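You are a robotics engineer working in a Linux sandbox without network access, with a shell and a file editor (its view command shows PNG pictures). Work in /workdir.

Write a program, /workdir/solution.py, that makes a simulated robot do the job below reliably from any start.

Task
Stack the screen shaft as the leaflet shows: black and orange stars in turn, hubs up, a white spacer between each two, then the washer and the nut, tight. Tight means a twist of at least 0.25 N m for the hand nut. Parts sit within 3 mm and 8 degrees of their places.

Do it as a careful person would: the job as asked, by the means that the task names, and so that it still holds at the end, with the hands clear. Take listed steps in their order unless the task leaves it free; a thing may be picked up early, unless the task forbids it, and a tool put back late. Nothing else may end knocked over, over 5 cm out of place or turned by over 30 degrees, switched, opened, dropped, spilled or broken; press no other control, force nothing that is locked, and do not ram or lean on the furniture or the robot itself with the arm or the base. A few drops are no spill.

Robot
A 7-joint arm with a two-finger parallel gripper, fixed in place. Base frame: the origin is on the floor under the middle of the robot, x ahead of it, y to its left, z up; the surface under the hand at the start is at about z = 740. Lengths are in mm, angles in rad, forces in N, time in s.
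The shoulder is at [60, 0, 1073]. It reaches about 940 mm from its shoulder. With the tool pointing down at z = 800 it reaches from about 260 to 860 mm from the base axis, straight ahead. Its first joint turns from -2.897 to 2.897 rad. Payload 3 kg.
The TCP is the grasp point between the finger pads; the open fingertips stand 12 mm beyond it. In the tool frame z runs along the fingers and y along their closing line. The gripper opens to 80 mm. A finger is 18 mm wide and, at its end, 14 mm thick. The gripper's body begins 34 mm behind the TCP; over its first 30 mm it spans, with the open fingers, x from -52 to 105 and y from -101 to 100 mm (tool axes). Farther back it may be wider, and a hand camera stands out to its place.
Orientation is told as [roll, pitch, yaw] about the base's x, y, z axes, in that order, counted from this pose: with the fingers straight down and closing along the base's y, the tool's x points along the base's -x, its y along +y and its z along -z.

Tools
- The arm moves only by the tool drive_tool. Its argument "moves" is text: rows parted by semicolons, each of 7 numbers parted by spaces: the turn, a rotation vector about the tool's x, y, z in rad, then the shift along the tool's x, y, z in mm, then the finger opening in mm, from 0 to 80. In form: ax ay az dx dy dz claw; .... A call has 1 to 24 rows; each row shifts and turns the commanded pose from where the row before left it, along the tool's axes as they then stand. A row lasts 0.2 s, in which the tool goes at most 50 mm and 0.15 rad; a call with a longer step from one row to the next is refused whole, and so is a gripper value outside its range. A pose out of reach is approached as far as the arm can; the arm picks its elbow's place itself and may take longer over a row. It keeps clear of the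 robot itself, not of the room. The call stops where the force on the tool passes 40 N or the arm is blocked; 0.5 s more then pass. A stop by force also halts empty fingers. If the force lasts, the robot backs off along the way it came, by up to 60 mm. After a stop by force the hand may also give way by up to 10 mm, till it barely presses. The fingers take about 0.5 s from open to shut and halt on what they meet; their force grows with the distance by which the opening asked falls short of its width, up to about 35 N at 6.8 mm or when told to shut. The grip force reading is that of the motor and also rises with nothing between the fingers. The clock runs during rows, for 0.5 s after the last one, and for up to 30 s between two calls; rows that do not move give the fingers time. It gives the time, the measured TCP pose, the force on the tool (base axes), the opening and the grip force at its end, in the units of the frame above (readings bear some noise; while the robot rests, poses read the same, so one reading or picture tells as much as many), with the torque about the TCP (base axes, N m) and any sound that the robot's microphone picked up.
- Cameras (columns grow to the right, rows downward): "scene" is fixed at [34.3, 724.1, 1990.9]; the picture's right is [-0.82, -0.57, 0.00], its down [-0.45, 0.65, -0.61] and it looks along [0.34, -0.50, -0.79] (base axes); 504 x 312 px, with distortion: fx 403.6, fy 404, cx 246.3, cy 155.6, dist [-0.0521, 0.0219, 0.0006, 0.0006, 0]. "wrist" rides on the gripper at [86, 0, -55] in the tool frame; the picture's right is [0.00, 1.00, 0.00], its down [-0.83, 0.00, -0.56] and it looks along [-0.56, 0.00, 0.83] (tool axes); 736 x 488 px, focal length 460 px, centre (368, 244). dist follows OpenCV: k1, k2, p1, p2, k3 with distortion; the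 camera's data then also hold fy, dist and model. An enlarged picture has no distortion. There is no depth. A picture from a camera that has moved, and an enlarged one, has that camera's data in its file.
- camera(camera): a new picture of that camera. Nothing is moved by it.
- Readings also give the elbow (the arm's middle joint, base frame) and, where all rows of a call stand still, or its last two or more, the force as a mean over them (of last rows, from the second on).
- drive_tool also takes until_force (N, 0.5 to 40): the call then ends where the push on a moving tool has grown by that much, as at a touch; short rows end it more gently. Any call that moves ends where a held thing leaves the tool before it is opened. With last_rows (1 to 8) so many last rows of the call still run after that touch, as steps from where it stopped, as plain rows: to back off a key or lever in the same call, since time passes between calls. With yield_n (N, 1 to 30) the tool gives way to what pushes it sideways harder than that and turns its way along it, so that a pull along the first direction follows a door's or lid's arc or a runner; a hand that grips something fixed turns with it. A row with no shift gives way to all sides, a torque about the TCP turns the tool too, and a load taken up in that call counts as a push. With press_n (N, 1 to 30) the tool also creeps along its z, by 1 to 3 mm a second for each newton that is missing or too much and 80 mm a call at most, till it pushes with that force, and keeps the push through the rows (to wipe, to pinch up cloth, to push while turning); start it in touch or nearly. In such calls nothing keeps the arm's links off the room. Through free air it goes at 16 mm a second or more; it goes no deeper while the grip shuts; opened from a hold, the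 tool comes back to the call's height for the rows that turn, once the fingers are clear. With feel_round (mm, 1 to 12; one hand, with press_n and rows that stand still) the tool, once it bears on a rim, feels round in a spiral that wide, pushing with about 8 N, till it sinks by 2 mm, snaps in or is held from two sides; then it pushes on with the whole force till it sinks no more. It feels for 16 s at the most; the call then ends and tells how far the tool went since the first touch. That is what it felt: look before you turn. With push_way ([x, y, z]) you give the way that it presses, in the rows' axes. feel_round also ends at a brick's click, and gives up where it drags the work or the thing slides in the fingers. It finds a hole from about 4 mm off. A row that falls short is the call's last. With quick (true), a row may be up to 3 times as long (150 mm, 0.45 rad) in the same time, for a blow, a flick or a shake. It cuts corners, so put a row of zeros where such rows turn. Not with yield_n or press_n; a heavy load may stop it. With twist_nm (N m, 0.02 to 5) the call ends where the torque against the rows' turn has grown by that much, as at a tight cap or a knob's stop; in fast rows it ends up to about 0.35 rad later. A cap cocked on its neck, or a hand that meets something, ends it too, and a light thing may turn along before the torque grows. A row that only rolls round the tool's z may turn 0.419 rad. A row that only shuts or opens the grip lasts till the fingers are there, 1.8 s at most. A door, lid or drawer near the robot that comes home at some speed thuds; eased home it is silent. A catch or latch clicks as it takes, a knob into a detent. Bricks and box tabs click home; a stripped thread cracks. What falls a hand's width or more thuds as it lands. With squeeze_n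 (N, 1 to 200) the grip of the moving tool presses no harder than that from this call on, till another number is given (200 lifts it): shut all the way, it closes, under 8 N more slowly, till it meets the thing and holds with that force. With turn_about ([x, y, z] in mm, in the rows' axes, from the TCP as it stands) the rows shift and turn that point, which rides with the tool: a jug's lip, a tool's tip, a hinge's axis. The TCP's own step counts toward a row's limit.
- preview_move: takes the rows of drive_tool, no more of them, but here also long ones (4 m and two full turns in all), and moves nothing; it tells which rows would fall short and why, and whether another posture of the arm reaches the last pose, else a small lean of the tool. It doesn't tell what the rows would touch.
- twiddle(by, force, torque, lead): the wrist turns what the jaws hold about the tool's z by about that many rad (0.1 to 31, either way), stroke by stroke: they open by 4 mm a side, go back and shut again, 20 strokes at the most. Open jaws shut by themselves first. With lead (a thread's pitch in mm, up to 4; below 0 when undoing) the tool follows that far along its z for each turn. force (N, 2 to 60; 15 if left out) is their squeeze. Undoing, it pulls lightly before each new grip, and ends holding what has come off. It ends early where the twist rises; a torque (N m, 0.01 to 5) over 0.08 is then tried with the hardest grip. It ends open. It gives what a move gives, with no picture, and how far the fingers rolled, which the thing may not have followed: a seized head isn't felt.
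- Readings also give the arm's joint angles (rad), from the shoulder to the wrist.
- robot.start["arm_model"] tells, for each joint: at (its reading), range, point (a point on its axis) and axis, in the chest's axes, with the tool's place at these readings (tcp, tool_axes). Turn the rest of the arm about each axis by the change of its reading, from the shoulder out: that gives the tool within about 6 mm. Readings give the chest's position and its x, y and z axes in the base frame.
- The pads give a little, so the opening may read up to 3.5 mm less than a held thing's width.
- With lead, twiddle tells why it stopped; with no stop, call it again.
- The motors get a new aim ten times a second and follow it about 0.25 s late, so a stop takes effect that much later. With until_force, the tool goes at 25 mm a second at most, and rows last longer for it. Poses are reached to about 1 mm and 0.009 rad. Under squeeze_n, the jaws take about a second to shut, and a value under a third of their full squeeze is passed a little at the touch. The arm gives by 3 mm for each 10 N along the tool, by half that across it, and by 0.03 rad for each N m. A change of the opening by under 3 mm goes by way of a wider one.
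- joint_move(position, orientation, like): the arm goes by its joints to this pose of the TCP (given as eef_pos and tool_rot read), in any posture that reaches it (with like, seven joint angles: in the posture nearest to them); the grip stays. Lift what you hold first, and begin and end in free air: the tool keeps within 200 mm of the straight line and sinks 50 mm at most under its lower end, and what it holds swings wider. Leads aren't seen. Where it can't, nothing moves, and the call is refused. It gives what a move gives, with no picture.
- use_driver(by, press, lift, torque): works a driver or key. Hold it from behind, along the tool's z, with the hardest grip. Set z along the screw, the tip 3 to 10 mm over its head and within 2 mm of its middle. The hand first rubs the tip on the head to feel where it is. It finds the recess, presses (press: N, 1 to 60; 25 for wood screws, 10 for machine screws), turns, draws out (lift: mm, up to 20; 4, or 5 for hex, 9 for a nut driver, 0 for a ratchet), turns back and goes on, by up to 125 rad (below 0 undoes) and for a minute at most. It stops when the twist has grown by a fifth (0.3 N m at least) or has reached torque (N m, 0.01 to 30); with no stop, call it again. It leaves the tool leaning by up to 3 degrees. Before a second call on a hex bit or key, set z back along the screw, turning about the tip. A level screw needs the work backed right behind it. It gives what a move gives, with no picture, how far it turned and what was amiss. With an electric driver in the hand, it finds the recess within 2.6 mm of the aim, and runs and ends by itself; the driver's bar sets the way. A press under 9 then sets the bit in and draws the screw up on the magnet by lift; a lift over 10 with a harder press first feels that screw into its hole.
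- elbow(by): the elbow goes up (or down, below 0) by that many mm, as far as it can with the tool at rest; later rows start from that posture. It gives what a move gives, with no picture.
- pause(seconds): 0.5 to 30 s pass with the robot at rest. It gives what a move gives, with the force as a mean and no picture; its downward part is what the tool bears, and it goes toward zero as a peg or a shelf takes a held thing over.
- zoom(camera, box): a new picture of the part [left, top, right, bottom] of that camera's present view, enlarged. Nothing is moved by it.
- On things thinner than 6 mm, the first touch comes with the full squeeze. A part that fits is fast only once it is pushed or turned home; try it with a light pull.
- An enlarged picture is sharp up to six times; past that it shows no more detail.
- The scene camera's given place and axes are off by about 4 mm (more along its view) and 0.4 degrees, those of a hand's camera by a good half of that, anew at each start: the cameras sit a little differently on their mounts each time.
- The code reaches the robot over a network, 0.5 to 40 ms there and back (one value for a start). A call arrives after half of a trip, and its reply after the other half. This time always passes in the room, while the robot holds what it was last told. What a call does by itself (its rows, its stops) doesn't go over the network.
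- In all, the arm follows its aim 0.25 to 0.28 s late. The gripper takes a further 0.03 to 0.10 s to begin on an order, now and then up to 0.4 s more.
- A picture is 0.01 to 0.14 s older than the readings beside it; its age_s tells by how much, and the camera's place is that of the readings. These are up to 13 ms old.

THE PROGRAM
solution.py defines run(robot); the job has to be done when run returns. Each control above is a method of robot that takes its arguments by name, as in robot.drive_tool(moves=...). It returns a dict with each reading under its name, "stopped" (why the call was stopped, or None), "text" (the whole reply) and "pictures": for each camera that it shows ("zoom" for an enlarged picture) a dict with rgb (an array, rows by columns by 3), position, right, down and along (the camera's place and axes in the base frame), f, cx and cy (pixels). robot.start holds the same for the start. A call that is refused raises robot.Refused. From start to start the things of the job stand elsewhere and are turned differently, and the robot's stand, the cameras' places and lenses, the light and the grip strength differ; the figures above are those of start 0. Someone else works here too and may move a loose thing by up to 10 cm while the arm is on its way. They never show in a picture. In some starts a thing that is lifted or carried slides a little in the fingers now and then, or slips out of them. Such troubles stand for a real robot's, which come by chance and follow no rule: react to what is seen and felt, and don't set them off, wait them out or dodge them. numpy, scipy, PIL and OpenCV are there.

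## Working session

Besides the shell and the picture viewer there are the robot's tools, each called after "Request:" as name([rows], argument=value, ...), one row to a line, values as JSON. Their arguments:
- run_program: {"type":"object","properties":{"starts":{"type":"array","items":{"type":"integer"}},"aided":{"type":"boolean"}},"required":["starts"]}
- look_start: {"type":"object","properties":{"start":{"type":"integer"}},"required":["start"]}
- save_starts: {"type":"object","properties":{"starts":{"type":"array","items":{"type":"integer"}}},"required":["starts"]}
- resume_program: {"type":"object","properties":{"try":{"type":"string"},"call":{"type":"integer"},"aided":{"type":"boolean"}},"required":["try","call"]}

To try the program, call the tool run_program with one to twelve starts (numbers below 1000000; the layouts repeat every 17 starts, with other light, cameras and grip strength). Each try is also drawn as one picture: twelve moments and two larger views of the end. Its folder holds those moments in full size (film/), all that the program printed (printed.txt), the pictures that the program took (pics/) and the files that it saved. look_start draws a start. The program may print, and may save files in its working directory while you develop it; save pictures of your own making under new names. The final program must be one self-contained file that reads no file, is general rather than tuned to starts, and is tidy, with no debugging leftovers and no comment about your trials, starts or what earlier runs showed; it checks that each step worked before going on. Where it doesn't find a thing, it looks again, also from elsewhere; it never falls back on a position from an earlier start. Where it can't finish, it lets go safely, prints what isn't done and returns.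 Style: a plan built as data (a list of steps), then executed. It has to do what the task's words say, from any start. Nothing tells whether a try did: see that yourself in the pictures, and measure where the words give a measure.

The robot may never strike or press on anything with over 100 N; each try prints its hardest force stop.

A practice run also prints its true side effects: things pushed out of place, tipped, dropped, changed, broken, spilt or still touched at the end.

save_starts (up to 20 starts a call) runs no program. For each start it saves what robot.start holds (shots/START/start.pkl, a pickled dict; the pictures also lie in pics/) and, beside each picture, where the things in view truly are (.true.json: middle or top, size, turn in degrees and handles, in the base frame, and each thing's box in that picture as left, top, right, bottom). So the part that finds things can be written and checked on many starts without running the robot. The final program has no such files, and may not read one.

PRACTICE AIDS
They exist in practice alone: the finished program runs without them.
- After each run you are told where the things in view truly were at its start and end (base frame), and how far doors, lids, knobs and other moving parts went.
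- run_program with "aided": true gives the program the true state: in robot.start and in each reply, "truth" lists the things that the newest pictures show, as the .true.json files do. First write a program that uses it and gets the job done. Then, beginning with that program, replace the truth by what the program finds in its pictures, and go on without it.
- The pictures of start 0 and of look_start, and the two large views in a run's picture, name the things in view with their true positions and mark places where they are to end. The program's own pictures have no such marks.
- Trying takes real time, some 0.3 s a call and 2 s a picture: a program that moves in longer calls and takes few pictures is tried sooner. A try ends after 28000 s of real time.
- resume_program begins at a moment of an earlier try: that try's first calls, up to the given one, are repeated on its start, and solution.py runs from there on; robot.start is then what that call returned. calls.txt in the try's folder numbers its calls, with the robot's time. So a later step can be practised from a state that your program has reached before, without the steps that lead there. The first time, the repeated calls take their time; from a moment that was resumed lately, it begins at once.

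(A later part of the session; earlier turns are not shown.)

```bash
cd /workdir; cat src/job.py src/main.py
```

```text
# ---------------------------------------------------------------- the job

STACK = (BLACK, SPACER, ORANGE, SPACER, BLACK, SPACER, ORANGE, SPACER, BLACK, WASHER, NUT)
LOOKOUTS = (  # sets of tool poses to look from: bearing, distance from the shoulder, height, lean
    [(bearing, 415, 530, 0.2) for bearing in (0, -0.62, 0.62)],
    [(bearing, 640, 400, 0.3) for bearing in (0.8, 0.3, -0.3, -0.8)],
    [(bearing, 400, 420, 0.6) for bearing in (-1.1, -0.35, 0.35, 1.1)],
)
SIDES = (  # to look at a point from: the tool's turn, its lean, the camera's distance
    [(turn, 0.1, 430) for turn in (0, 1.3, -1.3, 0.7, -0.7, 2.2, -2.2)]
    + [(turn, -0.15, 580) for turn in (0.7, -0.7, 0)])
NEAR = 200.0                 # a part so near to another may be in the hand's way
TRIES = 6                    # at a step, before it is given up
PITCH = 1.75                 # of the stud's thread
TIGHT, TIGHTEN = 0.25, 0.42  # the twist that counts as tight, and the one aimed at


@dataclass
class Load:
    """A part in the fingers."""
    kind: Kind
    grasp: np.ndarray   # its pose in the tool frame
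    origin: np.ndarray  # its pose where it lay
    flat: bool          # whether it lay flat there
    trail: list         # the tool poses passed since


class Job:
    """The steps of the job, and what they know between them."""

    def __init__(self, robot):
        self.arm, self.scene = Arm(robot), Scene()
        self.overview = []   # the first pictures of the whole table
        self.load = None     # the part in the fingers
        self.lost_at = None  # where a part was last seen or held

    # -- getting about

    def planner(self, part):
        return Planner(self.arm.chain, self.scene, part)

    def rise(self):
        self.arm.rise_to(self.scene.table + CRUISE)

    def travel(self, pose, joints=None):
        """Go over everything to a pose at the cruising height or above. Returns whether it came."""
        self.rise()
        if joints is None:
            joints = self.arm.chain.postures(pose[None], 0)[2]
            if not len(joints) or self.arm.chain.slack(joints)[0] < LEAST_SLACK:
                return False
        return self.arm.swing_to(pose, np.ravel(joints))

    def lookouts(self, poses):
        """Pictures from a set of lookouts."""
        shoulder, views = self.arm.chain.shoulder, []
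        for bearing, distance, height, lean in poses:
            place = np.r_[shoulder[:2] + polar(distance, bearing), self.scene.table + height]
            if self.travel(tool_pose(place, bearing, lean)):
                views.append(self.arm.look())
        return views

    def look_at(self, point, turn, lean, distance):
        """A picture of a point from above, the tool turned against its bearing; None out of reach."""
        pose = tool_pose((0, 0, 0), yaw_towards(point - self.arm.chain.shoulder) + turn, lean)
        camera = pose @ self.arm.lens.mount
        pose = shifted(pose, point - distance * camera[:3, 2] - camera[:3, 3])
        pose[2, 3] = max(pose[2, 3], self.scene.table + CRUISE)
        return self.arm.look() if self.travel(pose) else None

    def look_round(self, point, count, closer=False):
        """Up to so many pictures of a point, from different sides."""
        views = []
        for side in SIDES if point is not None else ():
            view = self.look_at(point, *side) if len(views) < count else None
            if view:
                views.append(self.arm.look_closer(view.project(point[None])[0]) if closer else view)
        return views

    # -- finding the things

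    def missing(self):
        """The kinds of which fewer parts are known than the stack still needs."""
        needed, known = STACK[len(self.scene.stack):], [part.kind for part in self.scene.loose]
        return [kind for kind in KINDS if known.count(kind) < needed.count(kind)]

    def survey(self):
        """Find the stand, the leaflet and the parts, and with them the camera's error."""
        scene, views, stand = self.scene, [], None
        for poses in LOOKOUTS:
            views += self.lookouts(poses)
            stand = find_stand(views, scene.table) if stand is None else stand
            scene.leaflet = find_leaflet(views, scene.table)
            if stand is not None and scene.leaflet is not None:
                break
        if stand is None:
            raise Trouble("the shaft was not found")
        scene.stand, self.overview = stand, views
        for view in views:
            scene.note(view)
        close = [self.look_at(stand[:3, 3] + 150 * UP, turn, 0.15, 300) for turn in (1.4, 0, -1.4)]
        views = views + [view for view in close if view]
        things = [(STAND, stand, (COLLAR, SQUARE_TOP))]
        things += [(part.kind.shape, part.pose, (part.kind.shape.height,)) for part in scene.loose]
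        stand, *poses = calibrate(self.arm.lens, views, things)
        scene.stand = refine(views, STAND, stand, level(0, 0.05))[0]
        for part, pose in zip(scene.loose, poses):
            part.pose = pose
        print('stand',scene.stand[:3,3].round(2),np.degrees(yaw_of(scene.stand)).round(2),'lens',self.arm.lens.error[:3,3].round(1),' '.join('%s %.2f'%(p.kind.name[:2],p.support) for p in scene.loose))  #DBG

    def search_shaft(self):
        """Look whether a missing part has caught on the end of the shaft's square."""
        for kind in set(self.missing()) - {WASHER, NUT}:
            end = self.scene.on_shaft(SQUARE_TOP)[:3, 3]
            middle = end + kind.shape.height / 2 * UP
            views = self.look_round(middle, 3, closer=True)
            if len(views) > 1:
                self.scene.note_tumbled(Part(kind, *fit_tumbled(views, kind, middle, end[2]), flat=False))

    def search_table(self):
        """Look for missing parts: first where one was lost, then over the whole table."""
        examined = []
        for poses in (None, *LOOKOUTS):
            if not self.missing():
                return
            for view in self.lookouts(poses) if poses else self.look_round(self.lost_at, 1):
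                for place in self.scene.suspects(view, self.missing()):
                    if self.missing() and all(apart(place, other) > 30 for other in examined):
                        examined.append(place)
                        self.scene.identify(self.look_round(place, 3, closer=True), place, self.missing())

    def still_there(self, part):
        """Look at a flat-lying part from near by and correct its pose. Returns whether it is seen."""
        view, kind, before = self.arm.look(), part.kind, part.pose
        pose, support = refine([view], kind.shape, before, level(3, 0.1 * (kind.period > 0)))
        if support < 0.7 or kind is NUT:
            pose, support = fit_lying(view, kind, before, 12 if support < 0.7 else 2)
        (support<0.7 or abs(pose-part.pose)[:2,3].max()>3) and print('   look',part.kind.name,(pose-part.pose)[:2,3].round(1),round(support,2),self.arm.reply['time'])  #DBG
        if support < SURE - 0.1:
            return False
        turn = wrap(yaw_of(pose) - yaw_of(before), kind.period) if kind.period else 0
        part.pose = frame(before[:3, :3] @ rotation(turn * UP), pose[:3, 3])
        return True

    # -- handling a part

    def reach_for(self, part, grip):
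        """Bring the open fingers down on both sides of a part. Returns whether they are there."""
        arm, (top, planned) = self.arm, grip.poses
        hold, end = np.linalg.inv(part.pose) @ planned, planned
        if not self.travel(top, grip.first_joints):
            return False
        arm.claw = part.kind.width + GAP
        for height in (130, 40) if part.flat else ():
            if not arm.glide(shifted(end, height * UP)) or not self.still_there(part):
                return False
            end = part.pose @ hold
            if np.any(np.abs(pose_error(planned, end)) > (0.008, 0.008, 0.008, 0.1, 0.1, 0.2)):
                return False
        if not arm.glide(shifted(end, (np.ptp(part.heights) + 2 - part.kind.shoulder) * UP)):
            return False
        touched = not arm.glide(end, until_force=5)
        above = arm.pose[2, 3] - end[2, 3]
        print('   pick',part.kind.name,'dz %.1f'%above,touched,arm.reply['time'],end='')  #DBG
        if touched or above < -1:  # the tips must not scrape as they shut
            arm.glide(shifted(arm.aim, 1.5 * UP))
        return above < (3 if part.flat else 9)

    def pick(self, part, grip):
        """Grip a lying part. Returns whether it is held; if not, it has to be found anew."""
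        arm, kind = self.arm, part.kind
        self.scene.loose.remove(part)
        self.lost_at = part.place
        if not self.reach_for(part, grip):
            return False
        arm.jaws(0)
        print('',arm.opening,arm.reply['wrist_force'])  #DBG
        if not arm.holds(kind):
            print('   pick missed',arm.opening)  #DBG
            arm.jaws(kind.width + GAP)
            return False
        grasp = np.linalg.inv(arm.pose) @ part.pose
        grasp[1, 3] = 0
        self.load = Load(kind, grasp, part.pose, part.flat, [])
        return True

    def carry(self, poses):
        """Carry the load along tool poses and look at it. Returns whether it is still held."""
        for k, pose in enumerate(poses, 1):
            came = self.arm.glide(pose, rest=2 * (k == len(poses)))
            if not self.still_held():
                return False
            if not came:
                raise Trouble(f"the arm was stopped while it carried the {self.load.kind.name}")
            self.load.trail.append(pose)
        return self.regard()

    def still_held(self):
        """Whether the fingers still hold the load. If not, they open and it counts as lost."""
        if self.load and not self.arm.holds(self.load.kind):
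            print(f"The {self.load.kind.name} slipped from the fingers.")
            r=self.arm.reply; print("   SLIP",r["time"],r["eef_pos"],r["grip_width"],r["grip_force"],r["stopped"],'leg',len(self.load.trail))  #DBG
            self.let_go()
        return self.load is not None

    def regard(self):
        """See how the load lies in the fingers. Returns whether it is still held."""
        if not self.still_held() or not self.load.flat:
            return self.load is not None
        seen, support = fit_held(self.arm.look(), self.load.kind, self.load.grasp)
        d=pose_error(self.load.grasp,seen); (abs(d[:3]).max()>0.002 or support<0.7) and print('   held',self.load.kind.name,(1000*d[:3]).round(1),np.degrees(d[3:]).round(1),round(support,2),self.arm.opening)  #DBG
        if support > 0.4:
            self.load.grasp = seen
        return True

    def let_go(self):
        self.arm.jaws(self.load.kind.width + GAP)
        self.load, self.lost_at = None, np.r_[self.arm.pose[:2, 3], self.scene.table]

    def set_down(self, spot):
        """Set the load down on the table, from above a spot."""
        end = spot @ np.linalg.inv(self.load.grasp)
        self.arm.glide(shifted(end, 10 * UP), rest=0)
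        self.arm.glide(shifted(end, -3 * UP), until_force=3)
        if self.load.flat:
            self.scene.loose.append(Part(self.load.kind, spot))
        self.let_go()

    def put_back(self):
        """Take the load back along its way and set it down where it lay."""
        trail, self.load.trail = self.load.trail[::-1], []
        if self.carry(trail):
            self.set_down(self.load.origin)

    def free_spots(self, part, awkward):
        """Places on the open table, well clear of the awkward parts, where a part is easy to grip."""
        scene, shoulder = self.scene, self.arm.chain.shoulder
        spots = np.array([np.r_[shoulder[:2] + polar(distance, bearing), scene.table]
                          for distance in range(380, 730, 48) for bearing in np.arange(-1.2, 1.21, 0.08)])
        rings = spots[:, None] + np.c_[circle(300, 24), np.zeros(24)]
        green, shown = (np.max([look_up(mask(view), view.project(rings)) for view in self.overview], 0)
                        for mask in (lambda view: view.colours["table"], lambda view: view.free))
        clear = [apart(spots, other.place) - (NEAR if other in awkward else other.radius + part.radius + 45)
                 for other in scene.loose if other is not part]
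        clear.append(scene.from_leaflet(spots) - 140)
        way, shaft = unit((spots - shoulder)[:, :2]), scene.stand[:2, 3] - shoulder[:2]
        along = np.minimum(way @ shaft, apart(spots, shoulder))
        clear.append(apart(way * along[:, None], shaft) - 215)  # the forearm has to pass the shaft
        spots = spots[(np.min(clear, 0) > 0) & (green.sum(1) > 0.8 * shown.sum(1)) & (shown.mean(1) > 0.6)]
        return spots[np.argsort(np.linalg.norm(spots - part.place, axis=1))[:80:2]]

    def is_handy(self, part):
        """Whether a part can be fetched as it lies, however high the stack grows."""
        if part.flat and not part.handy:
            full = copy(self.scene)
            full.stack = STACK[:-1]
            part.handy = Planner(self.arm.chain, full, part).plain_grip() is not None
        return part.handy

    def shift(self, part, grip, way):
        """Move a part along a way to another spot on the table."""
        spot = way.poses[-1] @ np.linalg.inv(grip.poses[-1]) @ part.pose
        if self.pick(part, grip) and self.carry(way.poses[:-1]):
            self.set_down(spot)

    def bring_out(self, parts):
        """Move one of some awkward parts, or else a part that is in their way, to the open table."""
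        neighbours = [other for other in self.scene.loose if other not in parts
                      and any(apart(other.place, part.place) < NEAR - 10 for part in parts)]
        for group in (parts, neighbours):
            options = [(grip, part) for part in group for grip in self.planner(part).any_grips()]
            for grip, part in sorted(options, key=lambda option: (option[1].flat, option[0].cost)):
                way = self.planner(part).to_table(grip, self.free_spots(part, parts))
                print('  bring out',part.kind.name,part.place[:2].round(),grip.dbg.split(' q ')[0],way and way.poses[-1,:2,3].round())  #DBG
                if way:
                    return self.shift(part, grip, way)
        raise Trouble(f"the arm cannot get at the {parts[0].kind.name}")

    def gather(self):
        """Bring out the parts that lie too far off, or that the growing stack would shut in."""
        for _ in range(3 * TRIES):
            if self.lost_at is not None and self.is_at_shaft(self.lost_at):
                self.search_shaft()
            self.search_table()
            awkward = [part for part in self.scene.loose if not self.is_handy(part)]
            if awkward:
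                self.bring_out(awkward)
            elif self.missing():
                raise Trouble("not found: " + ", ".join(kind.name for kind in self.missing()))
            else:
                return
        raise Trouble("the parts could not be brought within easy reach")

    def fetch(self, kind):
        """Try to bring a part of a kind over the shaft. Returns the pose that it is to have there."""
        if self.missing():
            self.gather()
        parts = [part for part in self.scene.loose if part.kind is kind]
        for part in sorted(parts, key=lambda part: apart(part.place, self.scene.stand[:3, 3])):
            grip = part.flat and self.planner(part).plain_grip()
            way = grip and self.planner(part).to_shaft(grip)
            if way:
                print('  fetch',part.kind.name,part.place[:2].round(),grip.dbg.split(' q ')[0],way.poses[0,2,3].round())  #DBG
                over = way.poses[-1] @ np.linalg.inv(grip.poses[-1]) @ part.pose
                return over if self.pick(part, grip) and self.carry(way.poses) else None
        self.bring_out(parts)
        return None

    # -- on the shaft

    def lower(self, height):
        """Lower the load to a height over the table, or till it touches. Returns its height then."""
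        arm, grasp, table = self.arm, self.load.grasp, self.scene.table
        arm.glide(shifted(arm.aim, (table + height - (arm.aim @ grasp)[2, 3]) * UP), until_force=6)
        return (arm.pose @ grasp)[2, 3] - table

    def thread(self, over):
        """Thread the load on the shaft, as far down as the hand can follow. Returns whether it is on."""
        arm, kind = self.arm, self.load.kind
        entered = {NUT: STUD_TOP - 2.5, WASHER: STUD_TOP - 11}.get(kind, SQUARE_TOP - 11)
        give, feel = dict(press_n=6, yield_n=2), dict(press_n=8, feel_round=3)
        for helps in ((give, give), (give, give), (give, feel)):
            arm.glide(shifted(over, (8 - HOVER) * UP) @ np.linalg.inv(self.load.grasp))
            under_tool = arm.aim[2, 3] - (arm.aim @ self.load.grasp)[2, 3]
            goal = max(self.scene.level, STUD_TOP - PALM + 4 - under_tool)
            for way in (None, *helps):
                if way:
                    arm.press(**way)
                height = self.lower(goal)
                (way or height>max(entered,goal+3)) and print('   thread',kind.name,way,((arm.pose@self.load.grasp)[:3,3]-self.scene.stand[:3,3]).round(1),round(goal),arm.reply['wrist_force'])  #DBG
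                if not self.still_held():
                    return False
                if height < max(entered, goal + 3):
                    return True
            arm.rise_to(over[2, 3] + under_tool)
            if not self.regard():
                return False
        self.put_back()
        return False

    def fit_on_shaft(self, view, kind, height, reach):
        """The pose in which a picture shows a part on the shaft, within a reach of a height; or None."""
        turn = np.pi / 6 if kind is NUT else 0.08 * (kind.period > 0)
        pose = self.scene.on_shaft(height)
        pose = search(view, kind.shape, pose, np.array([1, 1, reach, 0, 0, turn]), 3000)
        pose, support = refine([view], kind.shape, pose, np.array([1, 1, 4, 0.01, 0.01, turn / 4]))
        print('   seat',kind.name,(pose[:3,3]-self.scene.on_shaft(self.scene.level)[:3,3]).round(1),round(support,2),round(float(shows_face(view,kind,pose)),2))  #DBG
        return pose if support > 0.45 and shows_face(view, kind, pose) > 0.25 else None

    def is_seated(self, kind):
        """Whether a part of a kind is seen, from aslant, to lie on top of the stack."""
        seat = self.scene.on_shaft(self.scene.level)[:3, 3]
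        for turn in (0, 1.0, -1.0):
            view = self.look_at(seat, turn, -0.1, 400)
            pose = view and self.fit_on_shaft(view, kind, self.scene.level, 3)
            if pose is not None and abs(pose[2, 3] - seat[2]) < 5:
                return True
        return False

    def see_nut(self):
        """The pose of the nut on the stud, seen from above it; or None."""
        return self.fit_on_shaft(self.arm.look(), NUT, STUD_TOP - 8, 8)

    def is_at_shaft(self, place):
        return apart(place, self.scene.stand[:3, 3]) < 60

    def stack(self, kind):
        """Thread a part on the shaft and let it settle on the stack."""
        for _ in range(2 * TRIES):
            over = self.fetch(kind)
            if over is not None and self.thread(over):
                self.let_go()
            if self.is_at_shaft(self.arm.pose[:3, 3]) and self.is_seated(kind):
                self.scene.stack.append(kind)
                return
        raise Trouble(f"the {kind.name} could not be put on the shaft")

    def start_nut(self):
        """Set the nut on the stud and give it a first turn."""
        for _ in range(2 * TRIES):
            over = self.fetch(NUT)
            if over is not None and self.thread(over):
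                self.load = None
                self.arm.twiddle(2 * np.pi)
            if self.is_at_shaft(self.arm.pose[:3, 3]) and self.see_nut() is not None:
                return
        raise Trouble("the nut could not be set on the stud")

    def straddle_nut(self):
        """Bring the open fingers upright beside the nut on the stud. Returns the nut's height."""
        arm, scene = self.arm, self.scene
        arm.jaws(NUT.width + 24)
        for _ in range(TRIES):
            nut = self.see_nut()
            if nut is not None:
                height, yaw = nut[2, 3] - scene.table, yaw_of(arm.pose)
                place = scene.on_shaft(height + 6 + FINGERTIP)[:3, 3]
                arm.glide(tool_pose(place, yaw + wrap(yaw_of(nut) - yaw, NUT.period)), until_force=8)
                return height
            arm.rise_to(arm.aim[2, 3] + 12)
        raise Trouble("the nut is not seen on the stud")

    def tighten_nut(self):
        """Screw the nut down on the washer until it holds the twist."""
        for _ in range(2 * TRIES):
            gap = self.straddle_nut() - self.scene.level
            if not self.arm.twiddle(min(15, 2 * np.pi * (max(gap, 0) / PITCH + 1))):
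                continue
            gap, twist = self.straddle_nut() - self.scene.level, self.arm.twist(TIGHTEN)
            self.arm.jaws(NUT.width + 24)
            print(f"The nut holds {twist:.2f} N m, {gap:.1f} mm from its place.")
            if gap > 3:
                raise Trouble("the nut is stuck before it reaches the washer")
            if twist > TIGHT + 0.1:
                self.scene.stack.append(NUT)
                return
        raise Trouble("the nut does not get tight")

    def withdraw(self):
        """Set down whatever is held, lift the hand clear and open it."""
        try:
            if self.load:
                self.put_back()
        except Trouble:
            self.lower(0)
            self.let_go()
        self.rise()
        self.arm.jaws(OPEN)
# ---------------------------------------------------------------- the plan

PLAN = [
    ("find the shaft, the leaflet and the parts", Job.survey),
    ("bring all parts within easy reach", Job.gather),
    *[(f"stack part {k}, the {kind.name}", Job.stack, kind) for k, kind in enumerate(STACK[:-1], 1)],
    ("start the nut on the stud", Job.start_nut),
    ("tighten the nut", Job.tighten_nut),
]


def run(robot):
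    job, done = Job(robot), 0
    try:
        for _, action, *arguments in PLAN:
            action(job, *arguments)
            done += 1
    except Exception as trouble:  # whatever ends the work, the hand has to let go safely
        print(f"Stopped: {trouble}")
        print("Not done: " + "; ".join(step[0] for step in PLAN[done:]))
    job.withdraw()
```

```bash
cd /workdir; cat src/head.py src/base.py src/kin.py
```

```text
"""Stack the screen shaft: stars and spacers in turn, then the washer and the hand nut, tight.

Edge models of the things are fitted to pictures from the hand camera, and a model of the arm
picks grips and ways that keep clear of the shaft, the leaflet and the other parts. Each part is
threaded on the shaft as far as the palm allows, let slide down, and seen to be seated. A part that
was moved or slipped from the fingers is looked for, laid flat if need be, and fetched again.

The steps are listed in PLAN, at the end. Units: mm, rad, N, N m. Poses are 4 x 4 matrices.
"""
from copy import copy
from dataclasses import dataclass
from functools import cached_property

import cv2
import numpy as np
from scipy.spatial.transform import Rotation

TABLE = 740.0                               # the table's height, until it is measured
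WORKSPACE = (200.0, 1100.0, -800.0, 800.0)  # where parts are looked for: x from, to, y from, to
SURE = 0.62                                 # the share of a flat part's edges that has to be seen
TUMBLED = 0.4                               # the edge strength that bears out a part at any tilt

OPEN = 80.0                                 # the gripper's widest opening
FINGERTIP, FINGER_WIDTH = 12.0, 18.0        # the tips' reach beyond the TCP, and their width
PALM = 34.0                                 # from the TCP back to the gripper's body
GAP = 18.0                                  # the fingers open by so much more than a part's width
TIP_GAP = 2.5                               # kept free under the fingertips

CRUISE = 350.0                              # over the table: here the tool clears everything
LIFT = 50.0                                 # a part is lifted straight up by so much
CARRY_HEIGHTS = (LIFT, 140.0, 280.0)        # and carried at the lowest of these that is free
HOVER = 25.0                                # over the shaft's end, before a part is threaded
LEAST_ROOM = 0.25                           # of an ample clearance, for any part of the arm
LEAST_SLACK = 0.06                          # from a joint to its stop
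LEAN_RANGE = (-0.5, 0.8)                    # of the tool, as it sets a part down
GRIP_LEANS = (                              # the tool's lean, and how far it stops short of the middle
    (0, 0), (-0.13, 0), (0.15, 0), (0.3, 0), (0.45, 0), (0.6, 0), (0.72, 3), (0.85, 4), (0.8, 8))
# ---------------------------------------------------------------- poses

DOWN = np.diag([-1.0, 1.0, -1.0])  # the tool's axes at roll = pitch = yaw = 0
UP = np.array([0.0, 0.0, 1.0])


def unit(v):
    return v / np.linalg.norm(v, axis=-1, keepdims=True)


def apart(a, b):
    """The distance between points as seen from above."""
    return np.linalg.norm(a[..., :2] - b[..., :2], axis=-1)


def wrap(angle, period=2 * np.pi):
    return (angle + period / 2) % period - period / 2


def rotation(vector):
    return Rotation.from_rotvec(vector).as_matrix()


def frame(turn, place):
    """4 x 4 poses from rotations and places."""
    turn, place = np.asarray(turn, float), np.asarray(place, float)
    out = np.zeros(np.broadcast_shapes(turn.shape[:-2], place.shape[:-1]) + (4, 4))
    out[..., :3, :3], out[..., :3, 3], out[..., 3, 3] = turn, place, 1
    return out


def upright(x, y, z, yaw=0.0):
    x, y, z, yaw = np.broadcast_arrays(x, y, z, yaw)
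    return frame(rotation(yaw[..., None] * UP), np.stack([x, y, z], -1))


def tool_pose(place, yaw=0.0, lean=0.0):
    """The tool pointing down, leaning about its closing line (above 0: camera side up)."""
    angles = np.stack(np.broadcast_arrays(lean, yaw), -1)
    return frame(Rotation.from_euler("yz", angles).as_matrix() @ DOWN, place)


def shifted(pose, by):
    out = pose.copy()
    out[..., :3, 3] += by
    return out


def apply(pose, points):
    return points @ np.swapaxes(pose[..., :3, :3], -1, -2) + pose[..., None, :3, 3]


def yaw_of(pose):
    """The heading of a pose's y axis, counted from the base's y."""
    return np.arctan2(-pose[..., 0, 1], pose[..., 1, 1])


def lean_of(pose):
    """How far a tool leans about its level closing line."""
    return np.arcsin(pose[..., 2, 0])


def tilt_of(pose):
    """The angle between a pose's z axis and the upright."""
    return np.arccos(np.clip(pose[..., 2, 2], -1, 1))


def yaw_towards(way):
    return np.arctan2(way[..., 1], way[..., 0])


def pose_error(pose, goal):
    """The shift (m) and the turn (rad) from poses to goals, in base axes."""
    turn = goal[..., :3, :3] @ np.swapaxes(pose[..., :3, :3], -1, -2)
    shift = (goal[..., :3, 3] - pose[..., :3, 3]) / 1000
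    return np.concatenate([shift, Rotation.from_matrix(turn).as_rotvec()], -1)


def between(a, b, share):
    """The pose that share of the way from a to b."""
    error = pose_error(a, b) * share
    return frame(rotation(error[..., 3:]) @ a[..., :3, :3], a[..., :3, 3] + 1000 * error[..., :3])
# ---------------------------------------------------------------- the arm's shape

def row_of_balls(a, b, radius, gap=22.0):
    """Balls (x, y, z, r) that cover a rounded rod from a to b."""
    a, b = np.array(a, float), np.array(b, float)
    count = int(np.linalg.norm(b - a) / gap) + 2
    return np.c_[np.linspace(a, b, count), np.full(count, radius)]


def hand_balls():
    """The gripper's body and the hand camera, in the tool frame."""
    rods = [((x, -86, z), (x, 86, z), 19) for x in (-14, 14) for z in (-51, -78, -105)]
    rods += [((-36, -30, -56), (-36, 30, -56), 18), ((30, 0, -85), (90, 0, -75), 14),
             ((92, -6, -64), (92, 6, -64), 26), ((0, 0, -115), (0, 0, -150), 50),
             ((0, -50, -128), (0, -62, -128), 30)]
    return np.vstack([row_of_balls(*rod) for rod in rods])


def finger_balls(opening):
    """The two fingers, in the tool frame."""
    rods = [((x, side * (opening / 2 + 7), 5), (x, side * (opening / 2 + 16), -30), 7)
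            for x in (-3, 3) for side in (-1, 1)]
    return np.vstack([row_of_balls(*rod, gap=12) for rod in rods])


ELBOW_STEP = np.array([-0.2, 0, 0.35, 0, -0.1, 0, 0])  # swings the elbow aside, the tool nearly still


class Chain:
    """Kinematics of the arm for many postures at once, and balls that cover its links."""

    def __init__(self, start):
        model = start["arm_model"]
        chest, axes = np.array(start["chest position"]), np.array(start["chest axes"]).T
        self.at = np.array(model["at"])
        self.low, self.high = np.array(model["range"]).T
        self.middle = (self.low + self.high) / 2
        self.points = np.array(model["point"]) @ axes.T + chest
        self.axes = unit(np.array(model["axis"]) @ axes.T)
        self.tool = frame(axes @ np.array(model["tool_axes"]).T, axes @ model["tcp"] + chest)
        self.shoulder = self.points[1]
        self.balls = self._cover_links()

    def _cover_links(self):
        elbow, wrist, head = self.points[3], self.points[5], self.points[6]
        bend, fore, side, down = self.axes[3:]
        hand = hand_balls()
        hand[:, :3] = apply(self.tool, hand[:, :3])
        rods = {
            2: [(self.shoulder, elbow, 75)],
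            3: [(elbow - 60 * bend, elbow + 60 * bend, 66), (elbow, wrist - 290 * fore, 66)],
            4: [(wrist - 290 * fore, wrist - 200 * fore, 60), (wrist - 200 * fore, wrist, 52),
                (wrist - 200 * fore + 25 * side, wrist + 78 * side, 52),
                (wrist, wrist + 78 * side, 54)],
            5: [(wrist, head - 107 * down, 54), (head - 145 * down, head - 60 * down, 49)],
        }
        balls = {k: np.vstack([row_of_balls(*rod, gap=30) for rod in v]) for k, v in rods.items()}
        balls[6] = hand
        return balls

    def links(self, q):
        """How each link has moved from the model's posture: postures x 7 x 4 x 4."""
        out = np.zeros((len(q), 7, 4, 4))
        moved = np.eye(4)
        for j in range(7):
            turn = rotation(np.outer(q[:, j] - self.at[j], self.axes[j]))
            moved = out[:, j] = moved @ frame(turn, self.points[j] - turn @ self.points[j])
        return out

    def follow(self, q, goal, steps=4):
        """Joints that reach the goal poses with the least motion, and whether they do."""
        for _ in range(steps):
            links = self.links(q)
            tool = links[:, 6] @ self.tool
            axes = np.einsum("njab,jb->nja", links[..., :3, :3], self.axes)
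            points = np.einsum("njab,jb->nja", links[..., :3, :3], self.points) + links[..., :3, 3]
            jac = np.concatenate([np.cross(axes, tool[:, None, :3, 3] - points) / 1000, axes], 2)
            normal = np.einsum("nja,njb->nab", jac, jac) + 2e-5 * np.eye(6)
            step = (jac @ np.linalg.solve(normal, pose_error(tool, goal)[..., None]))[..., 0]
            step /= np.maximum(1, np.abs(step).max(1, keepdims=True) / 0.35)
            q = q + step
        error = pose_error(self.links(q)[:, 6] @ self.tool, goal)
        return q, (np.abs(error[:, :3]).max(1) < 0.001) & (np.abs(error[:, 3:]).max(1) < 0.01)

    def postures(self, goal, swings):
        """Joints that reach goal poses: the goal's number, the elbow's swing and the joints."""
        q = np.tile(self.at, (len(goal), 1))
        q[:, 0] = np.arctan2(goal[:, 1, 3], goal[:, 0, 3] - self.shoulder[0])
        q[:, 1], q[:, 2], q[:, 4] = 0.4, 0, 0
        twist = yaw_of(goal) - yaw_of(self.links(q)[:, 6] @ self.tool)
        q[:, 6] += twist * np.sign(self.axes[6, 2])
        q, fits = self.follow(q, goal, 14)
        number, q = np.flatnonzero(fits), q[fits]
        found = [(number, np.zeros(len(q)), q)]
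        for side in (-1, 1):
            swung = q
            for k in range(1, swings + 1):
                swung, fits = self.follow(swung + side * ELBOW_STEP, goal[number], 4)
                found.append((number[fits], np.full(fits.sum(), k), swung[fits]))
        number, swing, q = (np.concatenate(column) for column in zip(*found))
        return number, swing, self.middle + wrap(q - self.middle)

    def slack(self, q):
        """The distance of each posture from the nearest joint stop."""
        return np.minimum(q - self.low, self.high - q).min(1)

    def cover(self, q):
        """Centres (postures x balls x 3) and radii of the balls."""
        links = self.links(q)
        centres = [apply(links[:, k], b[:, :3]) for k, b in self.balls.items()]
        return np.concatenate(centres, 1), np.concatenate([b[:, 3] for b in self.balls.values()])
```

```bash
cd /workdir; cat src/scene.py src/shapes.py
```

```text
# ---------------------------------------------------------------- the room, and ways through it

@dataclass(eq=False)
class Part:
    kind: Kind
    pose: np.ndarray
    support: float = 1.0  # how well a picture bore it out
    flat: bool = True     # whether it lies flat on the table, the right way up
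    handy: bool = False   # whether it is known to be easy to fetch

    @property
    def place(self):
        """Its middle."""
        return self.pose[:3, 3] + self.pose[:3, 2] * self.kind.shape.height / 2

    @property
    def radius(self):
        return self.kind.shape.radius

    @property
    def heights(self):
        """The z of the points on its edges."""
        return apply(self.pose, self.kind.shape.points)[:, 2]


class Scene:
    """What is known of the table and the things on it."""

    def __init__(self):
        self.stand = upright(0.0, 0.0, TABLE)
        self.leaflet = None
        self.loose = []
        self.stack = []

    @property
    def table(self):
        return self.stand[2, 3]

    @property
    def level(self):
        """The height over the table at which the next part is to rest."""
        return COLLAR + sum(kind.shape.height for kind in self.stack)

    @property
    def girth(self):
        """The radius of what stands round the shaft."""
        return BLACK.shape.radius if self.stack else 42.0

    def on_shaft(self, height, turn=0.0):
        return self.stand @ upright(0, 0, height, turn)

    def from_post(self, points, place, radius, height):
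        """The distance of points from an upright cylinder on the table."""
        beside = apart(points, place) - radius
        return np.hypot(np.maximum(beside, 0), np.maximum(points[..., 2] - self.table - height, 0))

    def from_plate(self, points):
        local = apply(np.linalg.inv(self.stand), points)
        return np.linalg.norm(np.maximum(np.abs(local) - PLATE, 0), axis=-1)

    def from_leaflet(self, points):
        if self.leaflet is None:
            return np.full(points.shape[:-1], np.inf)
        local = apply(np.linalg.inv(self.leaflet), points)
        slopes = (LEAFLET_TOP - LEAFLET_FOOT, LEAFLET_TOP - (LEAFLET_DEPTH, 0))
        normals = unit(np.array([(-slopes[0][1], slopes[0][0]), (0, 1), (slopes[1][1], -slopes[1][0])]))
        outside = ((local[..., ::2] - LEAFLET_TOP) @ normals.T).max(-1)
        return np.hypot(np.maximum(outside, 0), np.maximum(np.abs(local[..., 1]) - LEAFLET_WIDTH / 2, 0))

    def is_open(self, place):
        """Whether a place lies clear of the stand's pedestal and of the leaflet."""
        return apart(place, self.stand[:3, 3]) > 45 and self.from_leaflet(place[None])[0] > 8

    def note(self, view):
        """Add the flat-lying parts that a picture shows, if they are not known yet."""
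        for kind in KINDS:
            for place in filter(self.is_open, spots_like(view, kind, self.table, view.free)):
                near = [part for part in self.loose if apart(part.place, place) < 30]
                if all(part.support < 0.75 for part in near):
                    pose, support = find_lying(view, kind, (*place[:2], self.table))
                    if support > max([SURE] + [part.support for part in near]):
                        self.loose = [part for part in self.loose if part not in near]
                        self.loose.append(Part(kind, pose, support))

    def unexplained(self, view):
        """The mask of what a picture shows that is neither the table nor a known thing."""
        stack = np.c_[circle(2 * self.girth), np.full(48, self.level)]
        solids = [(apply(self.stand, np.vstack([STAND.points, stack])), 1)]
        solids += [(apply(part.pose, part.kind.shape.points),
                    view.colours[part.kind.colour] if part.kind in STARS else 1) for part in self.loose]
        if self.leaflet is not None:
            solids.append((apply(self.leaflet, LEAFLET_CORNERS), 1))
        mask = view.free - view.colours["table"]
        for points, colour in solids:
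            hull = cv2.convexHull(np.clip(view.project(points), -9999, 9999).astype(np.int32))
            inside = cv2.fillConvexPoly(np.zeros_like(mask), hull, 1.0)
            mask *= 1 - colour * cv2.polylines(inside, [hull], True, 1.0, 8)
        return cv2.morphologyEx(mask, cv2.MORPH_OPEN, np.ones((3, 3)))

    def suspects(self, view, kinds):
        """Places at which a picture may show an unknown part of one of some kinds."""
        mask, places = self.unexplained(view), []
        for kind in kinds:
            ring = np.c_[circle(2 * kind.shape.radius + 36), np.zeros(48)]
            spots = spots_like(view, kind, self.table, mask)
            spots += [] if kind in STARS else small_blobs(view, self.table, mask)
            places += [spot for spot in spots
                       if look_up(view.free - mask, view.project(spot + ring)[None]).mean() > 0.6]
        return places

    def identify(self, views, place, kinds):
        """Add the part, however it lies, that pictures of a place from several sides show."""
        masks, found = [self.unexplained(view) for view in views], []
        for kind in kinds if len(views) > 1 else ():
            middle = blob_middle(views, masks, place, kind.shape.radius)
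            pose, support = find_lying(views[0], kind, (*middle[:2], self.table))
            e=edge_support(views[1:], kind.shape, pose[None], 0.7)[0]; print('   identify',kind.name,middle.round(),'flat %.2f %.2f'%(support,e))  #DBG
            if support > SURE and edge_support(views[1:], kind.shape, pose[None], 0.7)[0] > TUMBLED:
                self.loose.append(Part(kind, pose, support))
                return
            found.append(Part(kind, *fit_tumbled(views, kind, middle, self.table), flat=False))
        if found:
            self.note_tumbled(max(found, key=lambda part: part.support))

    def note_tumbled(self, part):
        """Add a part that does not lie flat on the table, if the pictures bore it out."""
        if part.kind is not NUT and tilt_of(part.pose) > np.pi / 2:  # it is the same either way up
            part.pose = part.pose @ frame(rotation([np.pi, 0, 0]), part.kind.shape.height * UP)
        print('   stray',part.kind.name,part.place.round(1),'tilt %.2f support %.2f'%(tilt_of(part.pose),part.support))  #DBG
        if part.support > TUMBLED:
            self.loose.append(part)

    def room(self, centres, radii, parts=()):
        """How clear sets of balls stand of the fixed things, or of parts: 1 is ample, 0 a touch."""
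        axis = self.stand[:3, 3]
        gaps = [(self.from_post(centres, part.place, part.radius, part.heights.max() - self.table), 8)
                for part in parts]
        gaps = gaps or [(self.from_leaflet(centres), 30), (self.from_plate(centres), 8),
                        (self.from_post(centres, axis, 6, STUD_TOP), 25),
                        (self.from_post(centres, axis, 15, SQUARE_TOP), 30),
                        (self.from_post(centres, axis, self.girth, self.level), 15)]
        return np.min([((gap - radii) / ample).min(-1) for gap, ample in gaps], 0)


@dataclass
class Route:
    """Tool poses to pass in straight lines, the arm's joints at both ends, and a cost."""
    poses: np.ndarray
    first_joints: np.ndarray
    last_joints: np.ndarray
    cost: float
    dbg: str = ''  #DBG


class Planner:
    """Finds routes for handling a part on which the whole arm keeps clear of the other things."""

    def __init__(self, chain, scene, part):
        self.chain, self.scene, self.part = chain, scene, part
        self.others = [other for other in scene.loose if other is not part and (
            part.flat or apart(other.place, part.place) > other.radius + part.radius)]

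    def room(self, q, poses, extra):
        """How clear the arm stands, with some more balls in the tool frame."""
        centres, radii = self.chain.cover(q)
        heights = centres[..., 2] - radii - self.scene.table
        rooms = [heights.min(1) / 6]
        for limit, parts in ((LEAFLET_TOP[1] + 40, ()), (50, self.others)):
            low = heights.min(0) < limit
            rooms.append(self.scene.room(np.concatenate([centres[:, low], apply(poses, extra[:, :3])], 1),
                                         np.r_[radii[low], extra[:, 3]], parts))
        return np.min(rooms, 0)

    @staticmethod
    def risk(room, slack):
        """The cost of little room and of joints near their stops; endless where either is too small."""
        risk = 6 * np.maximum(0, 1 - room) + 4 * np.maximum(0, 0.35 - slack)
        return np.where((room > LEAST_ROOM) & (slack > LEAST_SLACK), risk, np.inf)

    def trace(self, q, ways, extra):
        """Follow chains of poses from postures. Returns the last joints and the risks on the way."""
        room, slack = np.full(len(q), np.inf), np.full(len(q), np.inf)
        for start, end in zip(ways.swapaxes(0, 1), ways.swapaxes(0, 1)[1:]):
            count = int(np.abs(pose_error(start, end) * (30, 30, 30, 5, 5, 5)).max()) + 1
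            for share in np.arange(1, count + 1) / count:
                poses = between(start, end, share)
                q, fits = self.chain.follow(q, poses, 3)
                room = np.minimum(room, self.room(q, poses, extra))
                slack = np.minimum(slack, np.where(fits, self.chain.slack(q), 0))
        self.dbg=room,slack  #DBG
        return q, self.risk(room, slack)

    def descents(self, goals, costs, opening, swings, count):
        """Ways straight down from the cruising height to tool poses: the best first, no two alike."""
        number, swing, q = self.chain.postures(goals, swings)
        if not len(q):
            return []
        fingers, ends = finger_balls(opening), goals[number]
        turned = np.abs(q[:, 6] - self.chain.middle[6])
        costs = costs[number] + 0.12 * swing + 0.05 * turned
        at_end = self.risk(self.room(q, ends, fingers), self.chain.slack(q))
        few = np.argsort(costs + at_end)[:count]
        q, ends = q[few], ends[few]
        tops = shifted(ends, np.outer(self.scene.table + CRUISE - ends[:, 2, 3], UP))
        at_top, risks = self.trace(q, np.stack([ends, tops], 1), fingers)
        totals, routes = costs[few] + np.maximum(risks, at_end[few]), []
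        for k in np.argsort(totals)[:np.isfinite(totals).sum()]:
            if all(np.abs(q[k] - route.last_joints).max() > 0.4 for route in routes):
                routes.append(Route(np.stack([tops[k], ends[k]]), at_top[k], q[k], totals[k]))
                routes[-1].dbg='room %.2f slack %.2f swing %d cost %.2f yaw %.2f lean %.2f q %s'%(self.dbg[0][k],self.dbg[1][k],swing[few][k],totals[k],yaw_of(ends[k]),lean_of(ends[k]),q[k].round(2))  #DBG
        return routes

    def plain_grip(self):
        """A good way to a grip with which the part can go on the shaft, or None."""
        for leans in [GRIP_LEANS[:1]] + [GRIP_LEANS[1:5]] * (self.part.kind not in (WASHER, NUT)):
            routes = self.descents(*grips(self.part, leans), self.part.kind.width + GAP, 3, 60)
            if routes and routes[0].cost < 1.5:
                return routes[0]
        return None

    def any_grips(self):
        """The best few ways to a grip at any lean."""
        return self.descents(*grips(self.part, GRIP_LEANS), self.part.kind.width + GAP, 8, 300)[:5]

    def length_over_parts(self, ways):
        """For chains of a load's poses, how long a stretch of each passes over other parts."""
        starts, steps = ways[:, :-1, None, :3, 3], np.diff(ways[:, :, None, :3, 3], axis=1)
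        points = starts + steps * np.linspace(0, 1, 30)[:, None]
        over = np.zeros(points.shape[:-1], bool)
        for other in self.others:
            over |= apart(points, other.place) < other.radius + self.part.radius
        return (over * apart(steps, 0 * steps)).mean(2).sum(1)

    def carry(self, grip, ways, costs):
        """The best of some chains of poses for the part, once it is gripped; None if none will do."""
        kind, start = self.part.kind, grip.poses[-1]
        grasp = np.linalg.inv(start) @ self.part.pose
        costs = np.array(costs) + 0.008 * self.length_over_parts(np.array(ways))
        ways = np.array(ways) @ np.linalg.inv(grasp)
        radii = np.full(16, 8)  # of a ring of balls that stands for the part
        load = np.c_[apply(grasp, np.c_[circle(2 * self.part.radius - 16, 16), radii]), radii]
        lifted = self.chain.follow(np.tile(grip.last_joints, (len(ways), 1)), shifted(start, LIFT * UP))[0]
        q, risks = self.trace(lifted, np.insert(ways, 0, shifted(start, LIFT * UP), 1),
                              np.vstack([finger_balls(kind.width), load]))
        lengths = np.linalg.norm(np.diff(ways[:, :, :3, 3], axis=1), axis=2).sum(1)
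        totals = costs + risks + 0.002 * lengths + 0.15 * np.abs(q[:, 6] - lifted[:, 6])
        k = totals.argmin()
        return Route(ways[k], lifted[k], q[k], totals[k]) if np.isfinite(totals[k]) else None

    def to_table(self, grip, spots):
        """The best way, as low as may be, to one of some spots, where the part is to lie flat."""
        part, start, shoulder = self.part, grip.poses[-1], self.chain.shoulder
        grasp = np.linalg.inv(start) @ part.pose
        levelling = lean_of(start) - np.arcsin(part.pose[:2, 2] @ polar(1, yaw_of(start)))
        leans = [levelling] if tilt_of(part.pose) < 0.45 else np.linspace(*LEAN_RANGE, 6)
        ways, costs = [], []
        for spot in spots[::len(leans) // 2 or 1]:
            turn = yaw_towards(spot - shoulder) - yaw_towards(part.place - shoulder)
            for lean in leans:
                turned = Part(part.kind, tool_pose((0, 0, 0), yaw_of(start) + turn, lean) @ grasp)
                lowest = min(turned.heights.min(), 0.5 - tip_depth(lean))
                end = shifted(turned.pose, spot - (*turned.place[:2], lowest))
                cost = 0.002 * apart(spot, self.scene.stand[:3, 3]) + askew(tilt_of(end))
                for height in CARRY_HEIGHTS:
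                    ways.append([shifted(part.pose, height * UP), shifted(end, height * UP),
                                 shifted(end, LIFT * UP), end])
                    costs.append(cost + 0.008 * height)
        return self.carry(grip, ways, costs) if ways else None

    def to_shaft(self, grip):
        """The best way low over the table, up beside the shaft and over its end."""
        pose, kind, scene = self.part.pose, self.part.kind, self.scene
        ways, costs = [], []
        for over in scene.on_shaft(STUD_TOP + HOVER, np.arange(0, 2 * np.pi, kind.period or np.pi / 3)):
            for aside in circle(2 * (scene.girth + 140), 8):
                beside = shifted(over, np.r_[aside, 0])
                for height in CARRY_HEIGHTS:
                    foot = shifted(beside, (height - STUD_TOP - HOVER) * UP)
                    ways.append([shifted(pose, height * UP), foot, beside, over])
                    costs.append(0.008 * height)
        return self.carry(grip, ways, costs)


def tip_depth(lean):
    """How far the fingertips reach under the TCP."""
    return FINGERTIP * np.cos(lean) + FINGER_WIDTH / 2 * np.abs(np.sin(lean))


def askew(tilt):
    """The cost of letting a part go at a tilt: from 1 rad it may stay on its side, from 1.9 turn over."""
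    return np.interp(tilt, (0, 0.8, 1.1, 1.8, 2.0), (0, 1, 8, 9, 18))


def grips(part, leans):
    """Tool poses that hold a part across its width, and a cost for each."""
    kind, axis = part.kind, part.pose[:3, 2]
    turn, lean, short = np.array([(t, *way) for t in np.arange(36) * np.pi / 18 for way in leans]).T
    yaw = turn + (yaw_of(part.pose) if abs(axis[2]) > 0.998 else yaw_towards(axis))
    floor = part.heights.min()
    if kind.shoulder:
        floor = part.pose[2, 3] + kind.shoulder + FINGER_WIDTH / 2 * np.sin(tilt_of(part.pose))
    height = np.maximum(part.place[2], floor + TIP_GAP + tip_depth(lean))
    places = np.c_[part.place[:2] + short[:, None] * polar(1, yaw), height]
    costs = 1.5 * np.abs(lean) + 0.4 * (lean != 0) + 0.05 * short
    if kind is NUT:  # the pads are to lie against two lobes each
        costs += 2.0 * (np.abs(wrap(turn, kind.period)) > 0.01)
    if not part.flat:  # the grip has to leave the hand room to turn the part level
        tilt = np.arctan2(polar(1, yaw) @ axis[:2], axis[2])
        costs += askew(np.abs(wrap((tilt - lean)[:, None] + np.linspace(*LEAN_RANGE, 6))).min(1))
    slope = np.abs(polar(1, yaw + np.pi / 2) @ axis[:2])  # of the part, along the closing line
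    return tool_pose(places, yaw, lean)[slope < 0.2], (costs + 10 * slope)[slope < 0.2]
# ---------------------------------------------------------------- the things

def polar(radius, angle):
    return np.stack([radius * np.cos(angle), radius * np.sin(angle)], -1)


def circle(diameter, count=48):
    return polar(diameter / 2, np.arange(count) * 2 * np.pi / count)


def rectangle(depth, width):
    return np.array([(1, 1), (-1, 1), (-1, -1), (1, -1)]) * (depth / 2, width / 2)


def star_outline(phase):
    """Eight bent arms; the phase (degrees) sets them against the square hole."""
    radius, angle = np.array([(31.1, -13.4), (44.5, -0.5), (56.6, 12.0), (65.9, 25.6), (66.4, 27.3),
                              (65.3, 29.0), (63.2, 29.6), (61.5, 28.9), (50.9, 18.8), (40.0, 13.9),
                              (31.1, 14.6), (31.1, 22.7)]).T
    return np.vstack([polar(radius, np.radians(angle + phase + 45 * k)) for k in range(8)])


def nut_outline():
    angle = np.arange(72) * np.pi / 36
    return polar(20.7 + 2.1 * np.cos(6 * angle), angle)


class Shape:
    """Upright prisms (outline, bottom, top), a hole through them, and points on their edges."""

    CELL = 0.5

    def __init__(self, prisms, hole=None, gap=2.5, posts=(), foot=None):
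        self.height = max(top for _, _, top in prisms)
        self.radius = max(np.linalg.norm(outline, axis=1).max() for outline, _, _ in prisms)
        rims = [(outline, top, 1.0) for outline, _, top in prisms] + [(*prisms[0][:2], 0.3)]
        if hole is not None:
            rims += [(hole, self.height, 1.5), (hole, 0, 0.4)]
        if foot is not None:
            rims += [(foot, 0, 0.3)]
        edges = [self._along(outline, z, gap) for outline, z, _ in rims]
        weights = [np.full(e.shape[1], rim[2]) for e, rim in zip(edges, rims)]
        for outline, bottom, top in posts:
            points = np.array([(x, y, z) for x, y in outline for z in np.arange(bottom, top, 2 * gap)])
            edges.append(np.stack([points, np.tile(UP, (len(points), 1))]))
            weights.append(np.ones(len(points)))
        self.points, self.tangents = np.concatenate(edges, 1)
        self.weights = np.concatenate(weights)
        self.faces = np.outer(np.where(self.weights >= 1, 1, -1), UP)
        self.flanks = np.cross(self.tangents, UP) * np.isin(self.weights, (0.3, 1.0))[:, None]
        self.middle = int(self.radius / self.CELL) + 4
        self.relief = np.zeros((2 * self.middle + 1,) * 2, np.float32)
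        for outline, _, top in prisms + ([] if hole is None else [(hole, 0, 0)]):
            corners = np.round((outline / self.CELL + self.middle) * 16).astype(np.int32)
            cv2.fillPoly(self.relief, [corners], float(top), shift=4)
        self.relief = cv2.erode(self.relief, np.ones((3, 3)))

    @staticmethod
    def _along(outline, z, gap):
        steps = np.roll(outline, -1, 0) - outline
        lengths = np.linalg.norm(steps, axis=1)
        ends = np.cumsum(lengths)
        count = max(24, int(ends[-1] / gap) // 4 * 4)
        at = (np.arange(count) + 0.5) * ends[-1] / count
        k = np.searchsorted(ends, at)
        tangents = unit(steps[k])
        points = outline[k] + tangents * (at - ends[k] + lengths[k])[:, None]
        return np.stack([np.c_[points, np.full(count, z)], np.c_[tangents, np.zeros(count)]])

    def exposed(self, eye):
        """Which edge points the thing itself does not hide from an eye (in its own frame)."""
        rays = eye - self.points
        rays /= np.abs(rays[:, 2:])
        rise = np.arange(1.0, self.height + 1, 1.5)
        path = self.points[:, None] + rays[:, None] * rise[:, None]
        cells = np.clip(np.round(path[..., :2] / self.CELL + self.middle), 0, 2 * self.middle)
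        cells = cells.astype(int)
        inside = (path[..., 2] > 0) & (path[..., 2] < self.relief[cells[..., 1], cells[..., 0]])
        return ~inside.any(1)


@dataclass(frozen=True, eq=False)
class Kind:
    """A sort of part, as it lies on the table."""
    name: str
    shape: Shape
    colour: str       # its class in a picture
    face: tuple       # height, inner and outer radius of a ring that shows this colour
    period: float     # the turn after which it looks the same
    width: float      # between the pads
    shoulder: float   # the fingertips have to stay above this height


def star(name, phase):
    shape = Shape([(star_outline(phase), 0, 13), (circle(45.7), 13, 24)], rectangle(23.7, 23.7))
    return Kind(name + " star", shape, name, (16, 19, 28), np.pi / 2, 46, 13)


STARS = BLACK, ORANGE = star("black", 0.0), star("orange", -22.5)
SPACER = Kind("spacer", Shape([(circle(44), 0, 16)], rectangle(23.7, 23.7), 2), "white",
              (16, 15, 20), np.pi / 2, 44, 0)
WASHER = Kind("washer", Shape([(circle(50.3), 0, 10)], circle(13.2), 2), "grey",
              (10, 9, 22), 0.0, 50, 0)
NUT = Kind("nut", Shape([(nut_outline(), 5.5, 20)], circle(13.3), 1.5, foot=circle(24)), "blue",
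           (20, 9, 17), np.pi / 3, 40, 0)
KINDS = (BLACK, ORANGE, SPACER, WASHER, NUT)

COLLAR, SQUARE_TOP, STUD_TOP = 34.0, 217.0, 243.5  # heights on the shaft, over the table
SQUARE = (rectangle(22, 22), COLLAR, SQUARE_TOP - 3.5)
STAND = Shape([(rectangle(99.5, 149.5), 0, 8), (circle(57), 8, COLLAR), SQUARE,
               (circle(10.4), SQUARE_TOP, STUD_TOP)], posts=[SQUARE])
PLATE = np.array([50.0, 75.0, 12.0])  # half depth, half width and height, with its screws
LEAFLET_WIDTH, LEAFLET_DEPTH = 418.0, 198.0
LEAFLET_FOOT, LEAFLET_TOP = np.array([0.0, 8.0]), np.array([148.0, 267.0])  # (behind, above)
LEAFLET_CORNERS = np.array([(x, side * LEAFLET_WIDTH / 2, z) for side in (-1, 1)
                            for x, z in (LEAFLET_FOOT, LEAFLET_TOP, (LEAFLET_DEPTH, 0))])
```

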